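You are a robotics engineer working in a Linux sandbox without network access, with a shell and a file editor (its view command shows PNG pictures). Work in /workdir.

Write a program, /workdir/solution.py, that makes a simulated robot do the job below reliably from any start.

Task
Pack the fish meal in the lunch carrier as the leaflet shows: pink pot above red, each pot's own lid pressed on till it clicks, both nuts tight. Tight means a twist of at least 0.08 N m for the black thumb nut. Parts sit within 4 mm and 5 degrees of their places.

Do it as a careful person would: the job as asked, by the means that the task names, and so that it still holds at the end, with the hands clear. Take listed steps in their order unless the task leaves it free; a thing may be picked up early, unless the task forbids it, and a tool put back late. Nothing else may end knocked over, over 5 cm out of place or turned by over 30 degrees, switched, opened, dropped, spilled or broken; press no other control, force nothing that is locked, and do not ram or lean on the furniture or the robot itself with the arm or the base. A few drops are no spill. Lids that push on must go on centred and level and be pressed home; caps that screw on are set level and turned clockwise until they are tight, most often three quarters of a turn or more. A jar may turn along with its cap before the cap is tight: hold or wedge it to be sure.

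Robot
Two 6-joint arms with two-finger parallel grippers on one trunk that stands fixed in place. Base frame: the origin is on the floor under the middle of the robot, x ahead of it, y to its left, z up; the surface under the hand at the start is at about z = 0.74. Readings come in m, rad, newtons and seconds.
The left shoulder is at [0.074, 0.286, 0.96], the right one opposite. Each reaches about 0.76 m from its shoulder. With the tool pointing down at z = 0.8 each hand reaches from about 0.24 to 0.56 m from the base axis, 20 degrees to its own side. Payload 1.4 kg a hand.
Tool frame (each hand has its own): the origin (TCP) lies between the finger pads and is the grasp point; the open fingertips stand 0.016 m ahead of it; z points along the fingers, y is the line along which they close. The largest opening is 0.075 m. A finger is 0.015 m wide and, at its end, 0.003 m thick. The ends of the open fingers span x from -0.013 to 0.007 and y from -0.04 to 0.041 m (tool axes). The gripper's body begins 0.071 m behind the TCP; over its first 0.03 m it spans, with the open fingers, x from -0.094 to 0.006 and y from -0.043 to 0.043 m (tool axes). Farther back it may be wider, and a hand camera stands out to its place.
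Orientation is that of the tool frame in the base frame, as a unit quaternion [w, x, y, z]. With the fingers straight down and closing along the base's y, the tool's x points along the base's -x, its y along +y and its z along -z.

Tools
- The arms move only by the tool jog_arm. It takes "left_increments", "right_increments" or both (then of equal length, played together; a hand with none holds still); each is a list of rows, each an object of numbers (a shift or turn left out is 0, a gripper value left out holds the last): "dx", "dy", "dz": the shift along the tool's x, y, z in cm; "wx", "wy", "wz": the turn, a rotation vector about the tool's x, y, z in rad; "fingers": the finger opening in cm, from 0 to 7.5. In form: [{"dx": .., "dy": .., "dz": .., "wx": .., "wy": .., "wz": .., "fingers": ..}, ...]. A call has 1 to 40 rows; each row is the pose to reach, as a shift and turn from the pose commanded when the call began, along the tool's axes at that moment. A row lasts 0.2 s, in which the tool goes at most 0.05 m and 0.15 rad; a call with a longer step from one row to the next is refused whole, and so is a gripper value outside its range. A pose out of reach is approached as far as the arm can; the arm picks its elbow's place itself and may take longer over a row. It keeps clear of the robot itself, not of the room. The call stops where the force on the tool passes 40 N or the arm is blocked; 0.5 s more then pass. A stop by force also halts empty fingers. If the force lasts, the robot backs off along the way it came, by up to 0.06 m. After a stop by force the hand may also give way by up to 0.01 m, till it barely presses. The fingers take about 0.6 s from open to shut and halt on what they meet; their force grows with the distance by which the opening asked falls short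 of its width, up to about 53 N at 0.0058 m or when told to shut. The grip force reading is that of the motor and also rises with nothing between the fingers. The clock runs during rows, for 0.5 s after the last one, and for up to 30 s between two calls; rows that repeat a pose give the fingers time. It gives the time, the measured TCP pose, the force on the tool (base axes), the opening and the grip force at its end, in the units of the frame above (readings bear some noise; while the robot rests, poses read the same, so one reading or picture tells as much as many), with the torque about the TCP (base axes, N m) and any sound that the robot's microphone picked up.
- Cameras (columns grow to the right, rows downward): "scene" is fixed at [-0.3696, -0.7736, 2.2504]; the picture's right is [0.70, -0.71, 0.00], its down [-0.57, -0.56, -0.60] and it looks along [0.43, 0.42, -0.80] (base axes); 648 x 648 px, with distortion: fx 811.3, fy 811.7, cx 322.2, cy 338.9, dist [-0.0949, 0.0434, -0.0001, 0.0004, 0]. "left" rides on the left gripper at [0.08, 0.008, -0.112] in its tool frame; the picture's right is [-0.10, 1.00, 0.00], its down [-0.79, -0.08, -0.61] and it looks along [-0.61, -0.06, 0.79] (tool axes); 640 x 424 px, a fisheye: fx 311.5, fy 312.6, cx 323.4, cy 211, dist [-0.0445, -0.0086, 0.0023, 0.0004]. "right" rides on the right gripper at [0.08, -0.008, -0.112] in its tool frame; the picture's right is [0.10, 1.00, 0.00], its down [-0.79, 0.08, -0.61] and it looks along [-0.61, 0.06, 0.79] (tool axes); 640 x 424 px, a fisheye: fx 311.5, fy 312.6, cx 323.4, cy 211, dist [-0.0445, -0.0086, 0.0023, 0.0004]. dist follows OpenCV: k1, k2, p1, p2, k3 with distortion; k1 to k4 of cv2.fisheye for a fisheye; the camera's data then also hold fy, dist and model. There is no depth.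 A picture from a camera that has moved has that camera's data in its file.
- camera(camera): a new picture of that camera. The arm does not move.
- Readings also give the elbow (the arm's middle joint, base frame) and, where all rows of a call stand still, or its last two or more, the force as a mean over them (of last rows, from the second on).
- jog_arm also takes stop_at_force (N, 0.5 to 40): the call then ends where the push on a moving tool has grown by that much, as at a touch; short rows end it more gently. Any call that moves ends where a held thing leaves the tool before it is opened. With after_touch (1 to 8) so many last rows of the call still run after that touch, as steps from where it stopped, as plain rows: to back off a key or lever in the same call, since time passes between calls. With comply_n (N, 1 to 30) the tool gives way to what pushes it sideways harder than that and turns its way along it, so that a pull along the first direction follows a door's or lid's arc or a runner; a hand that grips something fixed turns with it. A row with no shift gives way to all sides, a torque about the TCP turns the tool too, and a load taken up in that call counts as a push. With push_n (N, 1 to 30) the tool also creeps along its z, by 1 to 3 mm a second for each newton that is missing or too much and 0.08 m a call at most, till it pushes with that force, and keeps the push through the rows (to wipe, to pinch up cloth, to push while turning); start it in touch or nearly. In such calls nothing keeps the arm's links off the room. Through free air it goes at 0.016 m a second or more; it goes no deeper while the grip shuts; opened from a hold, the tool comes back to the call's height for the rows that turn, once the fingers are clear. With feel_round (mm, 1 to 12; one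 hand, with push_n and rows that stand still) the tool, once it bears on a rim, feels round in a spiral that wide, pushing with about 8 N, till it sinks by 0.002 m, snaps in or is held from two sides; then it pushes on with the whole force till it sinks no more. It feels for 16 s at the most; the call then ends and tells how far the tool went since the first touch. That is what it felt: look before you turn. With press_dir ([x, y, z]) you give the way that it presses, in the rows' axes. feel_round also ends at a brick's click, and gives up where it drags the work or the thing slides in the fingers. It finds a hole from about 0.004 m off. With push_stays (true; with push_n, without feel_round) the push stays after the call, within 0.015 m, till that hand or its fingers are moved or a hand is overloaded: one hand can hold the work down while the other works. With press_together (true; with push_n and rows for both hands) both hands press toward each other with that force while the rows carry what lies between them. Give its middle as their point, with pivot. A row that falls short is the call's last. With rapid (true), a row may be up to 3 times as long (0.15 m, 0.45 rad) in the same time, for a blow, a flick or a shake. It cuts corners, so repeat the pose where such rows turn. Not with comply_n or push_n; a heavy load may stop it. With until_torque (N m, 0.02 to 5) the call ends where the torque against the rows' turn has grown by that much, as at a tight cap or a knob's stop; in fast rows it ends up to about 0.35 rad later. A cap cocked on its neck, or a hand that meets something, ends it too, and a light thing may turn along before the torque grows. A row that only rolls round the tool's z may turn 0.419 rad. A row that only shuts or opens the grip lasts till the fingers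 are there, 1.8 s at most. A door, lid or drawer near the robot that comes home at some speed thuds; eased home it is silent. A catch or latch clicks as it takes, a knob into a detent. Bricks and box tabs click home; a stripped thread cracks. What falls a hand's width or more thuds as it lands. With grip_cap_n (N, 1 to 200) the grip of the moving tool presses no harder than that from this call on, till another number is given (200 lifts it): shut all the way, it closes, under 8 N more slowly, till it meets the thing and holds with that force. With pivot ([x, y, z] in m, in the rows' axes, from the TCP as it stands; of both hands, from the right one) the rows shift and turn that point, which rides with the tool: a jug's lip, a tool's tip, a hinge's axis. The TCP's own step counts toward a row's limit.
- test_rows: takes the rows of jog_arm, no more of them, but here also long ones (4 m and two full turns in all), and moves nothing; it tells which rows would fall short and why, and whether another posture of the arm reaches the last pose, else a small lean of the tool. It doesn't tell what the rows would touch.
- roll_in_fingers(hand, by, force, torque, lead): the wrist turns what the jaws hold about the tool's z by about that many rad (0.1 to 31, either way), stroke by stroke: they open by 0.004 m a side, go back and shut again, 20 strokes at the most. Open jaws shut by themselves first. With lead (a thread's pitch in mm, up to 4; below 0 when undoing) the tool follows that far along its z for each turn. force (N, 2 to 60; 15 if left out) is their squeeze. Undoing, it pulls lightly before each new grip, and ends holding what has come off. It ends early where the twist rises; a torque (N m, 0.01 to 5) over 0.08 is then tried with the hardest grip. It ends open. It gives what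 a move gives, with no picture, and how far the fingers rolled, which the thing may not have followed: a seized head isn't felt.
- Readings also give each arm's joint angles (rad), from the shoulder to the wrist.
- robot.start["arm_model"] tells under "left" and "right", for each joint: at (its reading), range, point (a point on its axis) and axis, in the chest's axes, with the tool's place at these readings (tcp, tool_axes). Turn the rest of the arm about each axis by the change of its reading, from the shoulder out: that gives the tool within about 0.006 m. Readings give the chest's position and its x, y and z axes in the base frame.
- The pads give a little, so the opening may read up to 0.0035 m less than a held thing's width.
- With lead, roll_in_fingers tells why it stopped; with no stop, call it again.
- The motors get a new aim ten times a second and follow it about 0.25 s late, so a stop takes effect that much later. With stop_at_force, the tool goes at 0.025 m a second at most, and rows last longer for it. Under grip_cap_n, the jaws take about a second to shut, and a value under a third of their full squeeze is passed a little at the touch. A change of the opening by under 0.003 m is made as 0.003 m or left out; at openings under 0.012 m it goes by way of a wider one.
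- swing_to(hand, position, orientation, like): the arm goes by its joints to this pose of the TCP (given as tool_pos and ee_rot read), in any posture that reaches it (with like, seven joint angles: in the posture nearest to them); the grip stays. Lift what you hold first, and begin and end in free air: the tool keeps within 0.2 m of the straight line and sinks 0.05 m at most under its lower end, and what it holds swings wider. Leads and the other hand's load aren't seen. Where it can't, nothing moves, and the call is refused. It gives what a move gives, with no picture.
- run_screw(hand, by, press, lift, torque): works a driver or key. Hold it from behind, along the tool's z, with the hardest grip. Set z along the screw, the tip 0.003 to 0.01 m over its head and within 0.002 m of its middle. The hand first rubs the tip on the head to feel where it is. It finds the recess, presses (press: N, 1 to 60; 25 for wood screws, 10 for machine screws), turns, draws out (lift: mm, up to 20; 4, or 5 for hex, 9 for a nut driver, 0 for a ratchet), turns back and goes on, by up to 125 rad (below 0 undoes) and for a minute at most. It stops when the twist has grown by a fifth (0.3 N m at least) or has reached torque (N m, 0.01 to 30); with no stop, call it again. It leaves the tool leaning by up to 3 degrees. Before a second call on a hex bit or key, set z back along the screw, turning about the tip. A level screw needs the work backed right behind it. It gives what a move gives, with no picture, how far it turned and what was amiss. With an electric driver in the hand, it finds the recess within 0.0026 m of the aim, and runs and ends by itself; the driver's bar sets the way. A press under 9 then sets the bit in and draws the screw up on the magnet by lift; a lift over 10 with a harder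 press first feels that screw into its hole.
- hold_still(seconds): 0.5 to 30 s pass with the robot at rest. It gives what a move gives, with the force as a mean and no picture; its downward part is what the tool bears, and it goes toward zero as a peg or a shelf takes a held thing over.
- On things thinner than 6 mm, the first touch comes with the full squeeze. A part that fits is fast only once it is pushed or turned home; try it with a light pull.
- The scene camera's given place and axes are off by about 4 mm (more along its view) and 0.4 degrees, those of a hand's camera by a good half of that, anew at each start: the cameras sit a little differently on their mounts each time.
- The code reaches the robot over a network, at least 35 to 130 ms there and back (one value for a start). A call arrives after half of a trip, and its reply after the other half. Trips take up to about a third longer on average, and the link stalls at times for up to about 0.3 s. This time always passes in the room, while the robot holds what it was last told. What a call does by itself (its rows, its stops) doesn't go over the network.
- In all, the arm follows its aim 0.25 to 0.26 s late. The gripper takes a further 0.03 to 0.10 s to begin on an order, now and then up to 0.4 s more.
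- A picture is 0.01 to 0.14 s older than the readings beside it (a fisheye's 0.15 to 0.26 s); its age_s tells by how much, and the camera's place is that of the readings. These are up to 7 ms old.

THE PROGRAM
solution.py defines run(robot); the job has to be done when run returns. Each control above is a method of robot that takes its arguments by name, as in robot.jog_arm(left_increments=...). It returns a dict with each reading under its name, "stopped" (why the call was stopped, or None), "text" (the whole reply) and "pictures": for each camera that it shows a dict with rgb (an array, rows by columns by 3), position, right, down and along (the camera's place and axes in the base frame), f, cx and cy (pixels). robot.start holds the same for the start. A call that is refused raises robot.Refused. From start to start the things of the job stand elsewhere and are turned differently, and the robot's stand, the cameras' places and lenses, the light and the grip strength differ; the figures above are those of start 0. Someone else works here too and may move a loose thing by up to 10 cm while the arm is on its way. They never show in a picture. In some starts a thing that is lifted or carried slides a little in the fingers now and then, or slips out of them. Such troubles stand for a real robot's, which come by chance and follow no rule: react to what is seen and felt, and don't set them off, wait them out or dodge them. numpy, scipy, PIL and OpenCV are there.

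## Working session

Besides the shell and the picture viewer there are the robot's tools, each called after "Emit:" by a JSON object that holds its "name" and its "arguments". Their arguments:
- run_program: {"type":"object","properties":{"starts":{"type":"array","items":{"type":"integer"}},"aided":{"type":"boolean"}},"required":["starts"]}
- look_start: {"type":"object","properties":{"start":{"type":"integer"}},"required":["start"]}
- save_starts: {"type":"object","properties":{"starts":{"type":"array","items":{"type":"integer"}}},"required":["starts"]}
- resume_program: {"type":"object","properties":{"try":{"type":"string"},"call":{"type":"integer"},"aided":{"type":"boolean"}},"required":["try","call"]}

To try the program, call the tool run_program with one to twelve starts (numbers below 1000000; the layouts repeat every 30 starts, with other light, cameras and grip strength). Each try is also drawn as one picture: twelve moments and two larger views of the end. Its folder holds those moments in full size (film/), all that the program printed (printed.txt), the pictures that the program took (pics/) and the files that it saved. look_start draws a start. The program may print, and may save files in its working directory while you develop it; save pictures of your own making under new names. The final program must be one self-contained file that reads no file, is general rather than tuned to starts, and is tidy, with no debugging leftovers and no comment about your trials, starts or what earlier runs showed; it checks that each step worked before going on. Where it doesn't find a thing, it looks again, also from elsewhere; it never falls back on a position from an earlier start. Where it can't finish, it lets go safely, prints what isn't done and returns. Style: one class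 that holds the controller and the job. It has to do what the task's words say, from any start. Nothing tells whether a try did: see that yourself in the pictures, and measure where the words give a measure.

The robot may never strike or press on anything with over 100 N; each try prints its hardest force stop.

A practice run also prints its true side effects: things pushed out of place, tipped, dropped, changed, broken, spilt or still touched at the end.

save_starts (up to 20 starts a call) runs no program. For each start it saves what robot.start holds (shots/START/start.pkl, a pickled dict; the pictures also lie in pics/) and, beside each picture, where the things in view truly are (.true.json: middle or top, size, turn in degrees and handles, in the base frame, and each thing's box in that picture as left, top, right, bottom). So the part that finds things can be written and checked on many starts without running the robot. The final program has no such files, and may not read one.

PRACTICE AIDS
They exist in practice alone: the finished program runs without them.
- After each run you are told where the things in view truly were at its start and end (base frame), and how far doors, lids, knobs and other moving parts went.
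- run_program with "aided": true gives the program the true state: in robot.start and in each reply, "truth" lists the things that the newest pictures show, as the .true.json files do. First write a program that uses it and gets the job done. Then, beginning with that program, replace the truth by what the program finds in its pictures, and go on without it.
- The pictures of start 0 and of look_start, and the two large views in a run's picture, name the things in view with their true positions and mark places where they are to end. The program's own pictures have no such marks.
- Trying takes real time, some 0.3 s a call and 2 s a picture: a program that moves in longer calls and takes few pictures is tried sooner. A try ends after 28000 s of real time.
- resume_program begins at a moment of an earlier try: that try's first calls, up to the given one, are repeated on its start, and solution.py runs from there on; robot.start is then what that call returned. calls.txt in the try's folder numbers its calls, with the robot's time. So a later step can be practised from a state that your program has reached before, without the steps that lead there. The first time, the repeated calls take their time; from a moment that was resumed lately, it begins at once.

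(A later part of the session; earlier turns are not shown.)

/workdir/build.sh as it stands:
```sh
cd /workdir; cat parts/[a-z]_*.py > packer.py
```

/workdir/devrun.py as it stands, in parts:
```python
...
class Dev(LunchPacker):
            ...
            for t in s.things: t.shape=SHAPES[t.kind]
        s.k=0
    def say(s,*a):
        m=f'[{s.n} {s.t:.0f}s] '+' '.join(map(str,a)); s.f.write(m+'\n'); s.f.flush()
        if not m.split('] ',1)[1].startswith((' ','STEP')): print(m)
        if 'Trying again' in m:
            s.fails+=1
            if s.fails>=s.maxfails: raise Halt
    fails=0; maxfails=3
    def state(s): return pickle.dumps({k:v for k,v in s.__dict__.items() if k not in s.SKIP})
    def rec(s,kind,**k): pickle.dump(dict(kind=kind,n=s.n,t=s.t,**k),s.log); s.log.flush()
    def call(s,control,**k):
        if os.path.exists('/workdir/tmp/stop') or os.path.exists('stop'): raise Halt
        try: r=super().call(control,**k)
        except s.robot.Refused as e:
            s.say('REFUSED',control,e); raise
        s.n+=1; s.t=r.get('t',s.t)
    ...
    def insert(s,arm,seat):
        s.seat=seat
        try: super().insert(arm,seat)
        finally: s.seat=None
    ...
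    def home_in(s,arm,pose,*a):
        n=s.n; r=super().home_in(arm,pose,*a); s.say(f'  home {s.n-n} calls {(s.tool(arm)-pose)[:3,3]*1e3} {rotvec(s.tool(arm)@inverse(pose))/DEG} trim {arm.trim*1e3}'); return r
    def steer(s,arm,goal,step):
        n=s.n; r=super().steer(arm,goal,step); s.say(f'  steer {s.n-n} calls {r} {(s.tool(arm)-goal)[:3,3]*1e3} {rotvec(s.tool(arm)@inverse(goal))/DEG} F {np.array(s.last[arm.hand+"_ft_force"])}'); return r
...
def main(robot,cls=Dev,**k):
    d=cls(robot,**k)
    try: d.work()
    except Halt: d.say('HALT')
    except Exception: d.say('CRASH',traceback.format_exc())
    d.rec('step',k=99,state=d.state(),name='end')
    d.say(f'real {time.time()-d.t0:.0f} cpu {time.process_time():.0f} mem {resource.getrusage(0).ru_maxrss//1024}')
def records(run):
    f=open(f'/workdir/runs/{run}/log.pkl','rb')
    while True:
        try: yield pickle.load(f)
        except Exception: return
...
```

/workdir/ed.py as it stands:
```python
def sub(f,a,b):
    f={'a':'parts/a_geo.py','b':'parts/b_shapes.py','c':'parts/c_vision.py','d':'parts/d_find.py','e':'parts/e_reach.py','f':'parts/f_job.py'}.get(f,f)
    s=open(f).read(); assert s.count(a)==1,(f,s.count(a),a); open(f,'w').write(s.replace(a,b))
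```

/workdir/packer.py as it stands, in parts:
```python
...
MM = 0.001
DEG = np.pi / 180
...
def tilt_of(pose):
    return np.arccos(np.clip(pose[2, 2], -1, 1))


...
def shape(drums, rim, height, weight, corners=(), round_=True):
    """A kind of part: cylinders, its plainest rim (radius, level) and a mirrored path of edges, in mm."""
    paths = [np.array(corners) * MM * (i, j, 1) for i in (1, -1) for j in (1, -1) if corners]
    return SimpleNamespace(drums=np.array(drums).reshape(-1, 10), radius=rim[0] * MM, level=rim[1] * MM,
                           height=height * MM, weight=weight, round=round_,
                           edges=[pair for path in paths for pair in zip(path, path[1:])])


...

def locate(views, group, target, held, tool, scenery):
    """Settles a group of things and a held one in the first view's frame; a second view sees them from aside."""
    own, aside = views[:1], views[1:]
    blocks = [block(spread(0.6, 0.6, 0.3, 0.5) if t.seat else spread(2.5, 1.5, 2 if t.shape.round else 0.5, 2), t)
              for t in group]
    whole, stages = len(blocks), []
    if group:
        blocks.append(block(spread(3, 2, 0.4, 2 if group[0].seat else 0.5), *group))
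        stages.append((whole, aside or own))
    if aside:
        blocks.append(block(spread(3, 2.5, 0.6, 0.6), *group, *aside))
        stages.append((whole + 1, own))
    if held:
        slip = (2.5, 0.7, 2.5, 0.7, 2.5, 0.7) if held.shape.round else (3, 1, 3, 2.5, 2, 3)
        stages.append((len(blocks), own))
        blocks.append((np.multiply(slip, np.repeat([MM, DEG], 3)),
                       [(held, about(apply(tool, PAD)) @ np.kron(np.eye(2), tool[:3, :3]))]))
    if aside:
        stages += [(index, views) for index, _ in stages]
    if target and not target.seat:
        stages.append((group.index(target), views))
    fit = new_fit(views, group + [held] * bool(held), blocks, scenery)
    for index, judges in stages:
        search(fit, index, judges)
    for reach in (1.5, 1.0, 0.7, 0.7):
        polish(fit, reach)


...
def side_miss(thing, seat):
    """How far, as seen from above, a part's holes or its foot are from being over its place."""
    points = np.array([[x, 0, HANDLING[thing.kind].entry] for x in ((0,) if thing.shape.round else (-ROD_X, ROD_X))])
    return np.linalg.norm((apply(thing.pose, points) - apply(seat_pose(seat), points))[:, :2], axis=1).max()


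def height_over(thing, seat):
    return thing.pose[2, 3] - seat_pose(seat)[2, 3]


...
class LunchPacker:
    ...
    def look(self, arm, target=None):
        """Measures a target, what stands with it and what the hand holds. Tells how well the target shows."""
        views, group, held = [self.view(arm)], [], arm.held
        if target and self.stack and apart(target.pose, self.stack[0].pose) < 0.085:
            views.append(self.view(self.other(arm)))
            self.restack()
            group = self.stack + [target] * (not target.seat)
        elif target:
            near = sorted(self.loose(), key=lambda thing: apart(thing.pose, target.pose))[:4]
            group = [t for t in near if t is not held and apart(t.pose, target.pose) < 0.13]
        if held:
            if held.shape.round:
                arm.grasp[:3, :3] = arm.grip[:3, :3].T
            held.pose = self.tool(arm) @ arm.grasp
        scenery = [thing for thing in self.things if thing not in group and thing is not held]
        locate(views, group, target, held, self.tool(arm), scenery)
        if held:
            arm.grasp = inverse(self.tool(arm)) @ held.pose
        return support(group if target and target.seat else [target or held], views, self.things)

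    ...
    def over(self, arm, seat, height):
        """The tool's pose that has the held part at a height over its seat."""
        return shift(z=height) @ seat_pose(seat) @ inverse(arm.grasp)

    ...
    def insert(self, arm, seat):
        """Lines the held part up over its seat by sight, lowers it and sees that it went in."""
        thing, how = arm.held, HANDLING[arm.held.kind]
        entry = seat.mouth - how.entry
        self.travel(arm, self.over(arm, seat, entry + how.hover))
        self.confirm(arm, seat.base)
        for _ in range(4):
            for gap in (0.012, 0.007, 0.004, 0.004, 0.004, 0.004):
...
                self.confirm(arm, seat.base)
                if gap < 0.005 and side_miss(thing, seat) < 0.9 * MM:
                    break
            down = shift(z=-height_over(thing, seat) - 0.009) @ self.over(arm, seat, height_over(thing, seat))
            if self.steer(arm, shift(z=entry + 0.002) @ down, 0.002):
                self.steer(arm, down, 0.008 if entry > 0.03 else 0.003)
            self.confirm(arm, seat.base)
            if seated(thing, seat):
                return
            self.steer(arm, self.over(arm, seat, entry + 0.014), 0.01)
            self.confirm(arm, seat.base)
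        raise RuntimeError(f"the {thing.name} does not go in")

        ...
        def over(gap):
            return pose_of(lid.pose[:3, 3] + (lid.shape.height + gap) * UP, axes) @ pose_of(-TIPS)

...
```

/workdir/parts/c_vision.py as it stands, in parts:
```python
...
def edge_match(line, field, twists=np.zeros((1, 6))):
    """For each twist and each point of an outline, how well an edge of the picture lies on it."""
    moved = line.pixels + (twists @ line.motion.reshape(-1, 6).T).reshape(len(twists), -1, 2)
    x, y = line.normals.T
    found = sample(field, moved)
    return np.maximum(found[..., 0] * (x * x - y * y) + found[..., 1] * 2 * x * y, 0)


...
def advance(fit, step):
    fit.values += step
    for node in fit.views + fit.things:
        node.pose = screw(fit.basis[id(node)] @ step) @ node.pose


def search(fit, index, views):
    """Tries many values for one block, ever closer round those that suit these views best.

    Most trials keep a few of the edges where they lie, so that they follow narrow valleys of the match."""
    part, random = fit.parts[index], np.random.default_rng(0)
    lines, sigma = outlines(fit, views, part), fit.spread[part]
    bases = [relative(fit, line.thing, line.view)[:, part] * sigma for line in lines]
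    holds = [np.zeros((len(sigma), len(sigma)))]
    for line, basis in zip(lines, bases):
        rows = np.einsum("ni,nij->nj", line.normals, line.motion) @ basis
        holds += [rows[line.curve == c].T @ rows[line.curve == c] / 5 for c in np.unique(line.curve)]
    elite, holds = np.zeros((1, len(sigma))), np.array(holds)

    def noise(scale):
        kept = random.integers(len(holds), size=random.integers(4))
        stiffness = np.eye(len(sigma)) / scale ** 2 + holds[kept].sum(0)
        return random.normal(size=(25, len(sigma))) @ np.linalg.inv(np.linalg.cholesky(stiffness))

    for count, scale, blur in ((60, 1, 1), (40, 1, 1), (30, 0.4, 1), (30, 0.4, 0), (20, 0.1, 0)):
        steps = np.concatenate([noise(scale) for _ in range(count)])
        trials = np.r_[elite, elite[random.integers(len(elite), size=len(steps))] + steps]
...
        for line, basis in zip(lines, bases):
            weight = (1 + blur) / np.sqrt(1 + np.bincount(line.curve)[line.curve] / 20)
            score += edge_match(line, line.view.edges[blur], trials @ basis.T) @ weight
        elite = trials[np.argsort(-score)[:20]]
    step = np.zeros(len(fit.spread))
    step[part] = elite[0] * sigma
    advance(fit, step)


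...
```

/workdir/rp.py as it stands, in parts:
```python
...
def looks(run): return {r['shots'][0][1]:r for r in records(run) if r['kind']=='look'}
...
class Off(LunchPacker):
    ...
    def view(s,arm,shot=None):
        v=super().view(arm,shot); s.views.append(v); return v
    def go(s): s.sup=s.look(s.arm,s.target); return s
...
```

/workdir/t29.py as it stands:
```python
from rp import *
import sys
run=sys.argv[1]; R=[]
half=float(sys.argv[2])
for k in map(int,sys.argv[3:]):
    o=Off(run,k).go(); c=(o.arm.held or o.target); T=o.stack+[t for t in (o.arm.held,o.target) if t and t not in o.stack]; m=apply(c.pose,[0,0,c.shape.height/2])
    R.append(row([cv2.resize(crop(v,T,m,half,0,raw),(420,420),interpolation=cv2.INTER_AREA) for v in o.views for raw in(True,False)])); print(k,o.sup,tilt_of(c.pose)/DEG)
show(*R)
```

View /workdir/tmp/v.png

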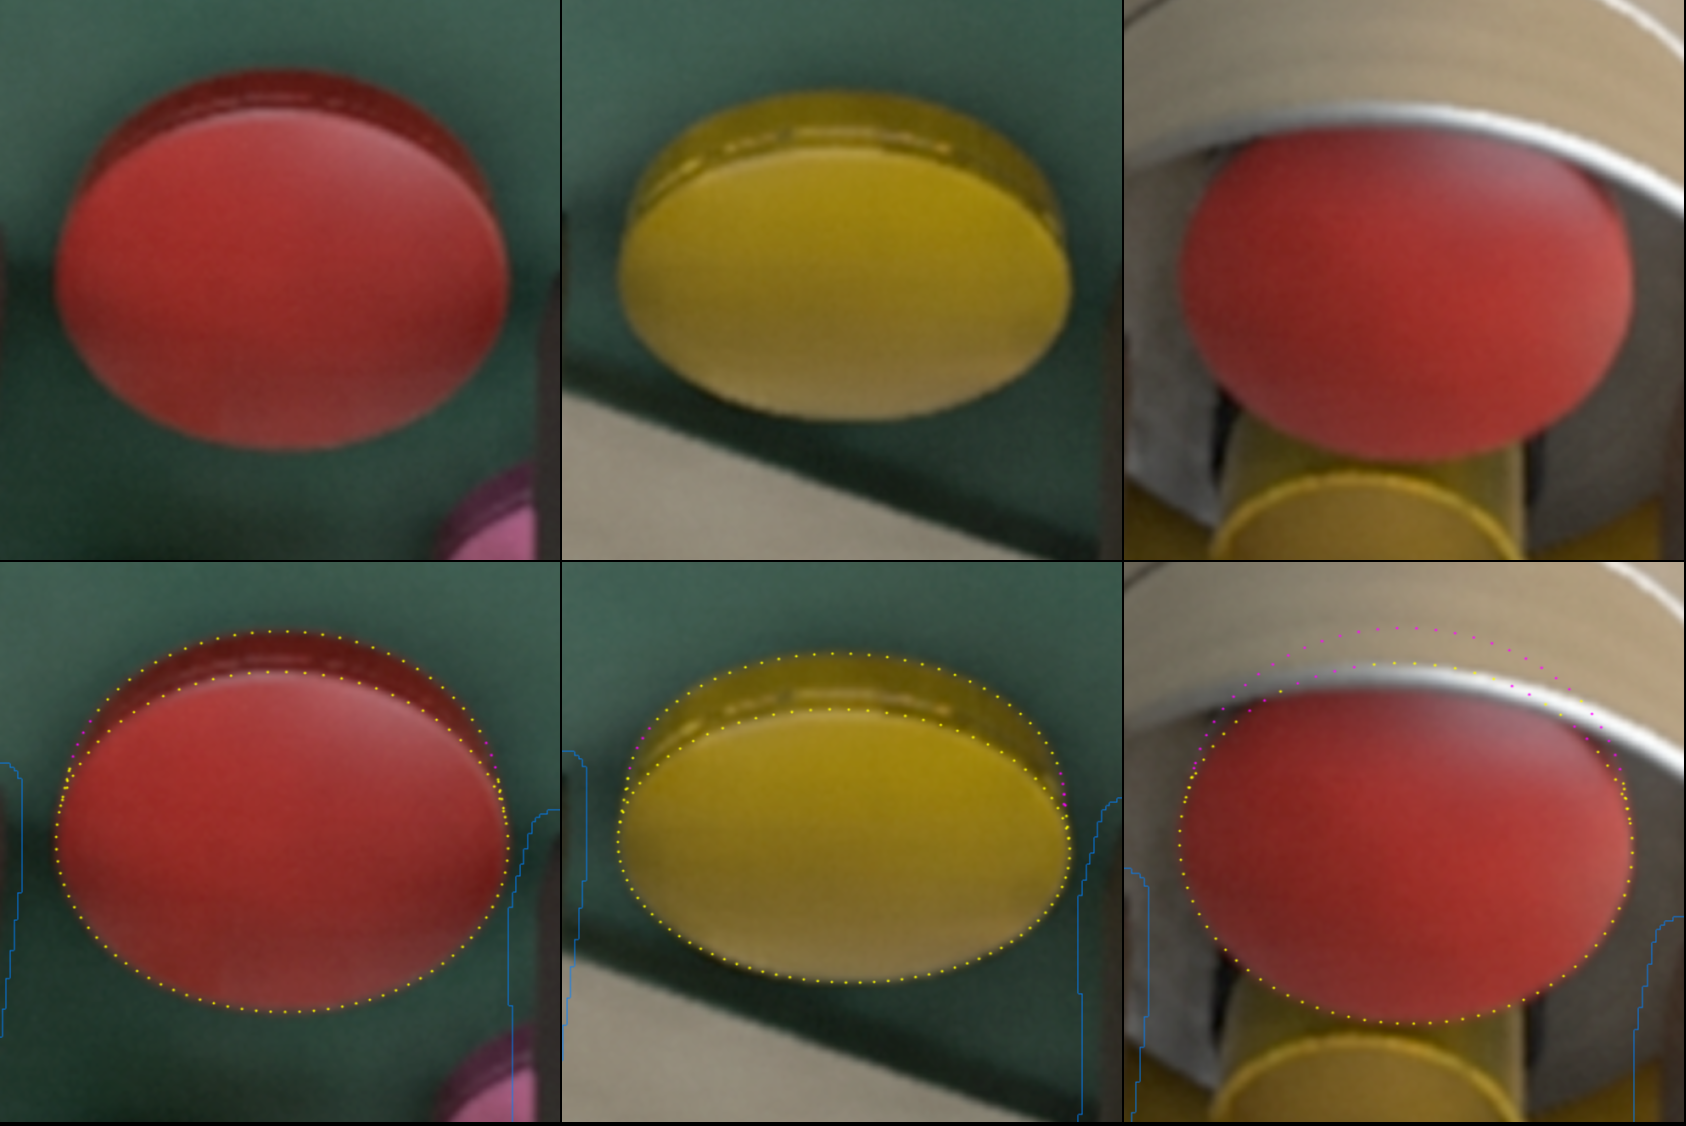

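```bash
cd /workdir; python3 - <<'E'
from ed import *
sub('c','''def search(fit, index, views):
    """Tries many values for one block, ever closer round those that suit these views best.

    Most trials keep a few of the edges where they lie, so that they follow narrow valleys of the match."""''','''def search(fit, index, views, gain=0.0):
    """Tries many values for one block, ever closer round those that suit these views best, and takes the best
    if it betters the match by some share. Most trials keep a few of the edges where they lie, so that they
    follow narrow valleys of the match."""''')
sub('c','''    for count, scale, blur in ((60, 1, 1), (40, 1, 1), (30, 0.4, 1), (30, 0.4, 0), (20, 0.1, 0)):
        steps = np.concatenate([noise(scale) for _ in range(count)])
        trials = np.r_[elite, elite[random.integers(len(elite), size=len(steps))] + steps]
        score = -0.35 * ((trials + fit.values[part] / sigma) ** 2).sum(1)
        for line, basis in zip(lines, bases):
            weight = (1 + blur) / np.sqrt(1 + np.bincount(line.curve)[line.curve] / 20)
            score += edge_match(line, line.view.edges[blur], trials @ basis.T) @ weight
        elite = trials[np.argsort(-score)[:20]]
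    step = np.zeros(len(fit.spread))
    step[part] = elite[0] * sigma
    advance(fit, step)
''','''    def scores(trials, blur):
        total = -0.35 * ((trials + fit.values[part] / sigma) ** 2).sum(1)
        for line, basis in zip(lines, bases):
            weight = (1 + blur) / np.sqrt(1 + np.bincount(line.curve)[line.curve] / 20)
            total += edge_match(line, line.view.edges[blur], trials @ basis.T) @ weight
        return total

    for count, scale, blur in ((60, 1, 1), (40, 1, 1), (30, 0.4, 1), (30, 0.4, 0), (20, 0.1, 0)):
        steps = np.concatenate([noise(scale) for _ in range(count)])
        trials = np.r_[elite, elite[random.integers(len(elite), size=len(steps))] + steps]
        elite = trials[np.argsort(-scores(trials, blur))[:20]]
    before, after = scores(np.array([0 * sigma, elite[0]]), 0)
    DBG.append((index, before, after, elite[0] * sigma))
    if after > before + gain * abs(before):
        step = np.zeros(len(fit.spread))
        step[part] = elite[0] * sigma
        advance(fit, step)


DBG = []
''')
sub('d','''        search(fit, index, judges)
''','''        search(fit, index, judges, GAIN if held and index == len(blocks) - 1 else 0)
''')
sub('d','def locate(','GAIN = 0.3\n\n\ndef locate(')
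E
sh build.sh; cat > t31.py <<'E'
from rp import *
import sys,packer as P
for run in sys.argv[1:]:
  for k,r in looks(run).items():
    o=Off(run,k)
    if not o.arm.held: continue
    P.DBG.clear(); g=o.arm.grasp.copy(); o.go(); n=max(d[0] for d in P.DBG); D=[d for d in P.DBG if d[0]==n]
    print(k,o.arm.held.name,[(round(b,1),round(a/b,2)) for i,b,a,s in D],np.round(D[0][3][:3]*1e3,1),np.round(D[0][3][3:]/DEG,1),'->',np.round((o.arm.grasp-g)[:3,3]*1e3,1),'tilt %.1f'%(tilt_of(o.arm.held.pose)/DEG))
E
python3 t31.py 020_start12 019_start12
```

```text
4 red lid [(np.float64(13.3), np.float64(3.0))] [-1.  -0.3 -0.3] [ 0.   0.1 -0.1] -> [-1.1 -0.3 -0. ] tilt 0.3
5 red lid [(np.float64(23.7), np.float64(1.03)), (np.float64(31.3), np.float64(1.03))] [ 0.1  0.  -0.3] [ 0.1  0.9 -0.2] -> [-0.1  0.   0.1] tilt 0.2
7 red lid [(np.float64(22.8), np.float64(1.07)), (np.float64(30.8), np.float64(1.07))] [-0.4 -0.   0.7] [-0.1  0.3  0.4] -> [-0.3 -0.   0.6] tilt 0.7
9 red lid [(np.float64(23.3), np.float64(1.02)), (np.float64(32.0), np.float64(1.02))] [-0.  -0.   0.1] [-0.4  0.2  0.4] -> [-0.1 -0.   0.1] tilt 0.4
11 red lid [(np.float64(21.9), np.float64(1.02)), (np.float64(29.2), np.float64(1.02))] [-0.2  0.1  0.6] [-0.1  0.1 -0.2] -> [ 0. -0.  0.] tilt 0.2
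13 red lid [(np.float64(12.8), np.float64(1.06)), (np.float64(17.5), np.float64(1.05))] [-0.   0.  -0.6] [-0.   1.7  0.4] -> [-0.1  0.  -0.4] tilt 1.0
22 yellow lid [(np.float64(21.9), np.float64(1.67))] [-0.5 -0.9  0. ] [ 0.1 -0.3  0.3] -> [-0.6 -0.9 -0. ] tilt 0.4
23 yellow lid [(np.float64(26.8), np.float64(1.1)), (np.float64(36.8), np.float64(1.06))] [ 0.5 -0.2 -1. ] [ 0.3 -0.4 -0.4] -> [-0.3 -0.2 -0. ] tilt 1.1
25 yellow lid [(np.float64(5.6), np.float64(4.46)), (np.float64(34.4), np.float64(1.06))] [ 0.3 -0.  -0.4] [ 0.  -8.4 -0.5] -> [-0.5  0.2  0.3] tilt 8.3
27 yellow lid [(np.float64(4.7), np.float64(4.97)), (np.float64(23.8), np.float64(1.03))] [-3.9  0.4  1.8] [ 0.3 -2.8 -0.4] -> [-3.5  0.3  1.2] tilt 6.7
29 yellow lid [(np.float64(13.0), np.float64(1.98)), (np.float64(27.3), np.float64(1.04))] [-1.2  0.   2.4] [ 0.4 -4.  -0.5] -> [-0.7  0.1  0.9] tilt 0.3
31 yellow lid [(np.float64(4.9), np.float64(5.04)), (np.float64(30.6), np.float64(1.01))] [0.5 0.  0.3] [ 0.4 -4.2 -0.4] -> [-0.3  0.   0.5] tilt 0.5
33 yellow lid [(np.float64(3.0), np.float64(9.26)), (np.float64(29.0), np.float64(1.26))] [ 6.8 -0.5 -4.8] [ 0.  -1.7 -0.4] -> [ 6.2 -0.4 -4.6] tilt 2.4
35 yellow lid [(np.float64(21.0), np.float64(1.64)), (np.float64(42.6), np.float64(1.01))] [ 0.7 -0.1 -0.9] [ 0.1 -0.9  0.4] -> [ 0.2 -0.1 -0.3] tilt 1.4
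37 yellow lid [(np.float64(19.6), np.float64(1.58)), (np.float64(38.4), np.float64(1.0))] [ 0.8 -0.  -0.9] [-0.1 -0.8  0.1] -> [ 0.1  0.1 -0.1] tilt 0.5
39 yellow lid [(np.float64(22.8), np.float64(1.36)), (np.float64(37.1), np.float64(1.0))] [ 0.4 -0.1 -0.5] [-0.2 -0.7  0.1] -> [-0.  -0.1 -0.1] tilt 0.3
41 yellow lid [(np.float64(24.2), np.float64(1.42)), (np.float64(39.9), np.float64(1.02))] [ 0.7 -0.  -1. ] [-0.1 -0.8 -0. ] -> [ 0.1 -0.  -0.3] tilt 0.2
43 yellow lid [(np.float64(20.0), np.float64(1.29)), (np.float64(19.7), np.float64(1.3))] [ 0.3 -0.  -0.2] [-0.1 -0.6 -0.2] -> [ 0.2  0.  -0. ] tilt 0.1
20 frame [(np.float64(47.2), np.float64(1.47))] [-2.4 -2.8  1.7] [-0.9  1.  -0.6] -> [ 0.8 -0.4  1.3] tilt 3.1
21 frame [(np.float64(49.1), np.float64(1.52))] [-1.8 -1.   2.1] [-0.4  1.1 -0.4] -> [1.5 0.4 3.8] tilt 3.0
26 rice tier [(np.float64(42.3), np.float64(1.82))] [-0.3  1.  -1.7] [-0.9 -0.5 -0.8] -> [-1.3  1.1 -0.9] tilt 0.8
27 rice tier [(np.float64(64.9), np.float64(1.17)), (np.float64(114.3), np.float64(1.09))] [0.2 0.  0. ] [ 0.1  0.3 -0.6] -> [-0.1  0.1 -0. ] tilt 0.5
29 rice tier [(np.float64(66.1), np.float64(1.08)), (np.float64(121.8), np.float64(1.04))] [0.3 0.1 0.1] [ 0.3  0.3 -0.4] -> [ 0.5  0.4 -1. ] tilt 0.4
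31 rice tier [(np.float64(64.7), np.float64(1.09)), (np.float64(114.9), np.float64(1.06))] [-0.  -0.3  0.6] [ 0.5  0.3 -0.1] -> [ 0.5 -0.  -0.7] tilt 0.5
33 rice tier [(np.float64(64.5), np.float64(1.09)), (np.float64(113.3), np.float64(1.04))] [ 0.1  0.1 -0.3] [ 0.2  0.2 -0.2] -> [ 0.3  0.1 -0.8] tilt 0.5
35 rice tier [(np.float64(64.0), np.float64(1.11)), (np.float64(110.2), np.float64(1.05))] [ 0.   0.2 -0.2] [ 0.2  0.3 -0.2] -> [ 0.5  0.2 -0.8] tilt 0.4
37 rice tier [(np.float64(64.9), np.float64(1.08)), (np.float64(108.4), np.float64(1.04))] [ 0.   0.  -0.3] [ 0.4 -0.  -0.1] -> [ 0.2  0.1 -0.9] tilt 0.2
44 cup tier [(np.float64(92.5), np.float64(1.58))] [-0.2  0.4 -1. ] [0.7 0.1 1.4] -> [ 1.4  0.5 -1.8] tilt 0.3
45 cup tier [(np.float64(133.9), np.float64(1.09)), (np.float64(181.2), np.float64(1.06))] [-0.4 -0.4 -0.1] [-0.3  0.2  0.4] -> [ 0.3 -0.1 -0.3] tilt 0.6
47 cup tier [(np.float64(144.1), np.float64(1.03)), (np.float64(214.9), np.float64(1.02))] [ 0.1 -0.1 -0.3] [-0.3  0.1 -0.2] -> [ 0.2  0.2 -0.4] tilt 0.6
49 cup tier [(np.float64(133.7), np.float64(1.04)), (np.float64(200.5), np.float64(1.02))] [-0.5 -0.2 -0.2] [-0.2 -0.   0.1] -> [ 0.   0.1 -0.3] tilt 0.2
51 cup tier [(np.float64(136.1), np.float64(1.04)), (np.float64(199.9), np.float64(1.02))] [-0.3  0.  -0.2] [-0.1  0.1  0.2] -> [ 0.1 -0.  -0.3] tilt 0.1
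53 cup tier [(np.float64(136.8), np.float64(1.03)), (np.float64(200.0), np.float64(1.02))] [-0.4 -0.2 -0.1] [-0.2  0.   0.1] -> [ 0.1  0.1 -0.4] tilt 0.2
55 cup tier [(np.float64(136.2), np.float64(1.03)), (np.float64(200.2), np.float64(1.01))] [-0.3  0.1 -0.2] [-0.   0.1  0.2] -> [ 0.1  0.1 -0.3] tilt 0.0
57 cup tier [(np.float64(95.6), np.float64(1.24)), (np.float64(162.7), np.float64(1.17))] [-0.1  0.  -0.6] [0.5 0.4 0.1] -> [ 0.1 -0.2 -0.8] tilt 0.5
64 yellow pot [(np.float64(38.3), np.float64(1.23))] [ 0.4 -0.8 -0.5] [ 0.5 -0.3  0.7] -> [ 0.5 -0.7 -0.8] tilt 0.3
65 yellow pot [(np.float64(46.7), np.float64(1.01)), (np.float64(63.4), np.float64(1.0))] [-0.1 -0.1  0.1] [-0.1 -0.3  0. ] -> [-0.  -0.1 -0. ] tilt 0.3
67 yellow pot [(np.float64(44.3), np.float64(1.03)), (np.float64(48.3), np.float64(1.08))] [ 0.3 -0.1 -0.5] [-0.1 -0.4 -0.4] -> [ 0.5 -0.1 -0.7] tilt 0.2
69 yellow pot [(np.float64(42.8), np.float64(1.03)), (np.float64(47.6), np.float64(1.03))] [-0.1  0.1  0.4] [ 0.  -0.2 -0.3] -> [0.  0.  0.1] tilt 0.4
71 yellow pot [(np.float64(42.9), np.float64(1.01)), (np.float64(49.1), np.float64(1.01))] [ 0.2  0.  -0.2] [ 0.1 -0.2 -0.6] -> [ 0.   0.  -0.1] tilt 0.3
73 yellow pot [(np.float64(28.0), np.float64(1.01)), (np.float64(29.3), np.float64(1.06))] [-0.3  0.   0.5] [ 0.4 -0.2  0.6] -> [-0.2  0.   0.2] tilt 0.0
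80 red pot [(np.float64(32.6), np.float64(1.41))] [-0.6 -0.1 -0.1] [-0.1 -0.5 -0.4] -> [-0.6 -0.1 -0.3] tilt 0.1
81 red pot [(np.float64(43.6), np.float64(1.02)), (np.float64(52.7), np.float64(1.02))] [0.1 0.  0.2] [-0.1  0.3 -0.1] -> [ 0.3  0.1 -0.1] tilt 0.4
83 red pot [(np.float64(40.0), np.float64(1.07)), (np.float64(44.1), np.float64(1.06))] [-0.2 -0.1  0. ] [0.  0.3 0.1] -> [ 0.1 -0.1 -0.3] tilt 0.4
85 red pot [(np.float64(39.8), np.float64(1.05)), (np.float64(44.4), np.float64(1.05))] [-0.3  0.   0.2] [-0.   0.3  0.1] -> [ 0.1 -0.  -0.2] tilt 0.2
87 red pot [(np.float64(39.8), np.float64(1.04)), (np.float64(43.6), np.float64(1.04))] [ 0.   0.  -0.1] [-0.2  0.4 -0.1] -> [-0.1  0.   0.1] tilt 0.1
89 red pot [(np.float64(39.8), np.float64(1.01)), (np.float64(43.0), np.float64(1.01))] [-0.1  0.   0.1] [-0.   0.1 -0. ] -> [-0. -0. -0.] tilt 0.2
91 red pot [(np.float64(26.9), np.float64(1.04)), (np.float64(26.9), np.float64(1.04))] [ 0.8 -0.2 -0.6] [ 0.2 -4.8 -0.4] -> [ 0.  -0.1 -0.1] tilt 0.5
98 red lid [(np.float64(26.1), np.float64(1.35))] [ 0.2 -0.9 -0.5] [ 0.1  0.2 -0.2] -> [ 0.  -0.8 -0.3] tilt 0.4
99 red lid [(np.float64(23.4), np.float64(1.02)), (np.float64(28.0), np.float64(1.04))] [ 0.3 -0.1 -0.4] [ 0.2  0.7 -0.2] -> [-0.4  0.   0.6] tilt 0.3
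101 red lid [(np.float64(20.7), np.float64(1.03)), (np.float64(27.7), np.float64(1.02))] [ 0.1 -0.1 -0.3] [-0.1  0.2  0.4] -> [-0.3 -0.   0.5] tilt 0.5
103 red lid [(np.float64(21.3), np.float64(1.0)), (np.float64(28.6), np.float64(1.03))] [-0.  0.  0.] [ 0.  -0.1 -0. ] -> [ 0.3 -0.1 -0.5] tilt 0.2
105 red lid [(np.float64(34.0), np.float64(1.05))] [ 0.6 -0.  -1.1] [ 0.   0.2 -0.1] -> [ 0.5 -0.  -0.9] tilt 0.4
118 red lid [(np.float64(25.2), np.float64(1.45))] [ 0.3 -0.9 -0. ] [-0.1  0.6  0.4] -> [-0.  -0.9  0.3] tilt 0.2
119 red lid [(np.float64(25.5), np.float64(1.05)), (np.float64(32.9), np.float64(1.03))] [ 0.3 -0.  -0.6] [-0.1  0.9  0.1] -> [-0.1  0.2  0.1] tilt 0.2
121 red lid [(np.float64(19.9), np.float64(1.06)), (np.float64(27.3), np.float64(1.05))] [-0.1 -0.2  0.3] [-0.   0.5 -0.1] -> [-0.3 -0.1  0.4] tilt 0.5
123 red lid [(np.float64(24.4), np.float64(1.02)), (np.float64(32.8), np.float64(1.01))] [-0.4 -0.   0.6] [-0.1 -0.2  0.1] -> [ 0.   0.1 -0. ] tilt 0.2
125 red lid [(np.float64(35.8), np.float64(1.03))] [ 0.6 -0.2 -1. ] [-0.   0.4  0.3] -> [ 0.4 -0.2 -0.7] tilt 0.8
138 red lid [(np.float64(12.9), np.float64(2.81))] [-0.2 -2.1  0.8] [-0.1 -0.1  0.2] -> [ 0.2 -2.3 -0.2] tilt 0.3
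139 red lid [(np.float64(24.0), np.float64(1.03)), (np.float64(30.8), np.float64(1.04))] [ 0.3 -0.  -0.5] [-0.1  0.8  0.2] -> [-0.3  0.2  0.4] tilt 0.5
141 red lid [(np.float64(19.8), np.float64(1.09)), (np.float64(28.0), np.float64(1.08))] [ 0.1 -0.3 -0.2] [-0.4  0.5  0. ] -> [-0.  -0.2 -0. ] tilt 0.1
143 red lid [(np.float64(21.3), np.float64(1.05)), (np.float64(28.1), np.float64(1.03))] [-0.6 -0.1  1.1] [-0.3 -0.3  0.4] -> [-0.2  0.1  0.3] tilt 0.5
145 red lid [(np.float64(35.3), np.float64(1.05))] [ 0.6 -0.1 -0.8] [-0.2  0.2 -0.2] -> [ 0.3 -0.1 -0.6] tilt 0.9
158 red lid [(np.float64(34.1), np.float64(1.14))] [-0.1 -0.4  0.3] [-0.2  0.2 -0.3] -> [-0.1 -0.4  0. ] tilt 0.1
159 red lid [(np.float64(25.2), np.float64(1.07)), (np.float64(32.8), np.float64(1.06))] [ 0.1  0.  -0.3] [-0.4  0.6  0. ] -> [-0.2  0.2  0.4] tilt 0.4
161 red lid [(np.float64(22.7), np.float64(1.1)), (np.float64(30.0), np.float64(1.1))] [-0.4 -0.2  0.7] [-0.4  0.2  0.4] -> [-0.2 -0.2  0.3] tilt 0.3
163 red lid [(np.float64(24.6), np.float64(1.02)), (np.float64(32.3), np.float64(1.01))] [-0.3  0.   0.3] [-0.5 -0.   0.3] -> [-0.1  0.   0.2] tilt 0.1
165 red lid [(np.float64(35.1), np.float64(1.06))] [ 0.9 -0.1 -1.4] [0.2 0.5 0.3] -> [ 0.6 -0.1 -0.9] tilt 0.7
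178 red lid [(np.float64(36.9), np.float64(1.02))] [ 0.3 -0.  -0.5] [-0.1  0.4  0.1] -> [ 0.1 -0.  -0.4] tilt 0.5
179 red lid [(np.float64(24.9), np.float64(1.06)), (np.float64(31.5), np.float64(1.04))] [ 0.   0.  -0.1] [-0.4  0.6 -0.2] -> [-0.3  0.2  0.5] tilt 0.3
181 red lid [(np.float64(21.4), np.float64(1.09)), (np.float64(29.2), np.float64(1.08))] [-0.4 -0.3  0.6] [ 0.1 -0.   0.1] -> [-0.2 -0.2  0.3] tilt 0.2
183 red lid [(np.float64(23.7), np.float64(1.02)), (np.float64(31.6), np.float64(1.01))] [-0.3  0.   0.7] [-0.4 -0.1  0.2] -> [-0.   0.   0.1] tilt 0.5
185 red lid [(np.float64(34.0), np.float64(1.05))] [ 0.6 -0.1 -0.9] [0.1 0.2 0.1] -> [ 0.4 -0.1 -0.7] tilt 0.8
198 red lid [(np.float64(29.9), np.float64(1.26))] [ 0.2 -0.6 -0. ] [-0.2  0.  -0. ] -> [ 0.1 -0.7  0. ] tilt 0.1
199 red lid [(np.float64(25.7), np.float64(1.02)), (np.float64(32.1), np.float64(1.02))] [ 0.2  0.1 -0.3] [-0.3  0.3 -0.1] -> [-0.2  0.2  0.3] tilt 0.3
201 red lid [(np.float64(19.9), np.float64(1.05)), (np.float64(28.0), np.float64(1.05))] [-0.3 -0.2  0.6] [-0.2 -0.1  0.4] -> [-0.3 -0.1  0.4] tilt 0.3
203 red lid [(np.float64(23.3), np.float64(1.02)), (np.float64(30.8), np.float64(1.02))] [-0.5 -0.   0.7] [-0.2 -0.4  0.4] -> [ 0.1 -0.1 -0.2] tilt 0.5
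205 red lid [(np.float64(34.4), np.float64(1.07))] [ 0.7  0.  -1. ] [0.  0.2 0.1] -> [ 0.5 -0.1 -0.8] tilt 0.7
218 red lid [(np.float64(37.0), np.float64(1.02))] [ 0.2 -0.2 -0.2] [0.3 0.4 0.3] -> [-0.1 -0.1  0.1] tilt 0.1
219 red lid [(np.float64(25.8), np.float64(1.04)), (np.float64(33.0), np.float64(1.03))] [ 0.2  0.1 -0.3] [0.3 0.3 0.1] -> [-0.3  0.2  0.4] tilt 0.1
221 red lid [(np.float64(24.5), np.float64(1.02)), (np.float64(33.3), np.float64(1.01))] [ 0.3 -0.1 -0.5] [0.  0.6 0. ] -> [-0.1 -0.2  0.2] tilt 0.2
223 red lid [(np.float64(23.9), np.float64(1.02)), (np.float64(31.9), np.float64(1.01))] [-0.4 -0.   0.7] [-0.3 -0.2  0.3] -> [-0.2 -0.   0.3] tilt 0.4
225 red lid [(np.float64(33.5), np.float64(1.07))] [ 1.  -0.1 -1.7] [ 0.2  0.6 -0. ] -> [ 0.6 -0.2 -1.1] tilt 0.6
```

```bash
cd /workdir; grep -E "#(23|25|27|29|31|33|35) " runs/020_start12/live.txt | sed 's/.*| held/held/'; python3 - <<'E'
from rp import *
for r in records('020_start12'):
    if r['kind']=='call' and 472<r['n']<486: print(r['n'],r['control'],r['reply']['right_tool_pos'],r['reply']['right_ft_force'],r['reply']['right_gripper_width'],[v[0] for k,v in r['args'].items() if k.endswith('increments')])
E
```

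```text
held 0.50 [-0.3 -0.2 -0. ] [ 0.5 -0.5 -0.2] tilt 1.2 miss [ 2.4  2.4 37.7] side 3.4 || T [-12.1  -2.3   1.6] tilt 0 rel [ 0.4 -0.7  1.7] htilt 1 (6s)
held 0.53 [-0.5  0.2  0.3] [-0.4 -8.5  0.1] tilt 8.3 miss [-0.5  0.1 16. ] side 0.5 || T [-12.3  -2.9   2.5] tilt 0 rel [ 0.1 -0.4  0.9] htilt 8 (5s)
held 0.37 [-3.6  0.3  1.4] [ 0.3  6.6 -0.1] tilt 6.6 miss [ 3.   2.7 10.1] side 4.0 || T [-12.4  -2.8   3.6] tilt 0 rel [ 3.4  3.  -0.9] htilt 1 (5s)
held 0.44 [-1.9  0.   2.8] [ 0.1 -1.4 -0. ] tilt 1.1 miss [2.6 0.4 7.1] side 2.7 || T [-13.3  -1.1   3.5] tilt 0 rel [ 5.6  4.3 -1.9] htilt 6 (5s)
held 0.44 [-0.3  0.   0.5] [-0.  -0.4  0. ] tilt 0.5 miss [0.1 0.3 9.1] side 0.4 || T [-14.   -0.7   2.9] tilt 0 rel [ 6.1  4.2 -2.9] htilt 5 (5s)
held 0.58 [ 6.1 -0.4 -4.6] [-0.3  3.2  0.1] tilt 2.4 miss [-3.9 -2.9  7.2] side 4.9 || T [-12.6  -2.6   1.2] tilt 3 rel [0.4 1.1 1.2] htilt 3 (5s)
held 0.57 [ 0.2 -0.1 -0.3] [ 0.   0.3 -0. ] tilt 1.4 miss [-3.5 -3.5 14.6] side 4.9 || T [-12.5  -1.4   3.5] tilt 0 rel [-0.4 -0.5 -0.4] htilt 2 (5s)
473 jog_arm [0.3707, 0.024, 0.8831] [-0.2, 0.7, -0.2] 0.0531 [28]
474 camera [0.3707, 0.024, 0.8831] [-0.2, 0.7, -0.2] 0.0531 []
475 camera [0.3707, 0.024, 0.8831] [-0.2, 0.7, -0.2] 0.0531 []
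476 jog_arm [0.3698, 0.0247, 0.8663] [-2.0, -1.4, -0.5] 0.0531 [2]
477 jog_arm [0.3704, 0.0237, 0.8641] [-0.4, 0.4, 1.2] 0.0531 [1]
478 jog_arm [0.3701, 0.0236, 0.8634] [0.9, 0.3, 1.2] 0.0531 [1]
479 jog_arm [0.3678, 0.0208, 0.8624] [-0.5, 0.3, 0.3] 0.0531 [1]
480 camera [0.3678, 0.0208, 0.8624] [-0.5, 0.3, 0.3] 0.0531 []
481 camera [0.3678, 0.0208, 0.8624] [-0.5, 0.3, 0.3] 0.0531 []
482 jog_arm [0.3674, 0.0206, 0.8578] [-2.5, -2.7, 0.2] 0.0531 [3]
483 jog_arm [0.3698, 0.022, 0.8584] [-1.6, -0.7, -2.5] 0.0531 [1]
484 jog_arm [0.3705, 0.0227, 0.858] [1.3, 1.0, 0.7] 0.0531 [1]
485 camera [0.3705, 0.0227, 0.858] [1.3, 1.0, 0.7] 0.0531 []
```

```bash
cd /workdir; tail -qn1 runs/019_*/live.txt; grep -h STEP runs/019_start12/live.txt; python3 - <<'E'
from ed import *
sub('c','''    DBG.append((index, before, after, elite[0] * sigma))
''','')
sub('c','''

DBG = []
''','')
sub('d','GAIN = 0.3\n\n\n','')
sub('d','GAIN if held and index == len(blocks) - 1 else 0','0.2 if held and index == len(blocks) - 1 else 0')
sub('f','''            if held.shape.round:
                arm.grasp''','''            if held.shape.round and tilt_of(arm.grip @ arm.grasp) < 3 * DEG:
                arm.grasp''')
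sub('f','''            for gap in (0.012, 0.007, 0.004, 0.004, 0.004, 0.004):
                self.home_in(arm, self.over(arm, seat, entry + gap), max(0.8 * MM, gap / 8))
''','''            for gap in (0.012, 0.007, 0.004, 0.004, 0.004, 0.004):
                if side_miss(thing, seat) > 1.5 * MM:
                    self.home_in(arm, self.over(arm, seat, max(height_over(thing, seat), entry + gap)), MM)
                self.steer(arm, self.over(arm, seat, entry + gap), 0.01)
                self.home_in(arm, self.over(arm, seat, entry + gap), max(0.8 * MM, gap / 8))
''')
E
sh build.sh; python3 -c "
import devrun; devrun.steps('020_start12')"
```

```text
[874 1115s] real 1856 cpu 142 mem 340
[801 921s] real 1617 cpu 136 mem 331
[1183 1344s] real 2258 cpu 171 mem 331
[1556 1571s] real 2694 cpu 205 mem 346
[0 0s] STEP 1 explore  real 0
[42 74s] STEP 2 stand_frame  real 214
[89 147s] STEP 3 fit_part rice tier real 306
[173 218s] STEP 4 fit_part cup tier real 443
[252 283s] STEP 5 fit_part pot yellow real 585
[314 341s] STEP 6 fit_part pot red real 683
[385 404s] STEP 7 fit_part lid red real 803
020_start12 [(7, 385, 404, 'fit_part lid red'), (8, 432, 443, 'press_lid red lid'), (9, 455, 463, 'fit_part lid yellow'), (10, 548, 538, 'press_lid yellow lid'), (11, 565, 554, 'fit_part cup tier'), (99, 565, 554, 'end')]
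```

```bash
cd /workdir; cat > solution.py <<'E'
import sys; sys.path.insert(0,'/workdir')
import devrun
def run(robot): devrun.main(robot)
E
sed -i 's/fails=0; maxfails=3/fails=0; maxfails=4/' devrun.py; OMP_NUM_THREADS=1 python3 mock.py 3 16 | tail -12
```

```text
start 3
  strokes [ 0.39 -0.05] left 24 [-17. -77.] room 9 slack 0.42
  strokes [0.29 0.05] left 18 [-17. -77.] room 10 slack 0.51
The lunch carrier is packed.
  calls 1475 sim 2048 looks 214 cpu 18
start 16
  black nut   right [ 0.25 -0.39]  cost 3.2 pitch  21 hd  -78 ->  113  room 9 13 slack 0.36 0.43 1.0s
  strokes [0.29 0.05] left 18 [-17. -77.] room 10 slack 0.51
  black nut   right [ 0.3  -0.39]  cost 3.7 pitch  27 hd  -92 ->   93  room 9 12 slack 0.59 0.53 0.9s
  strokes [ 0.39 -0.05] left 24 [-17. -77.] room 9 slack 0.42
The lunch carrier is packed.
  calls 1421 sim 1984 looks 202 cpu 14
```

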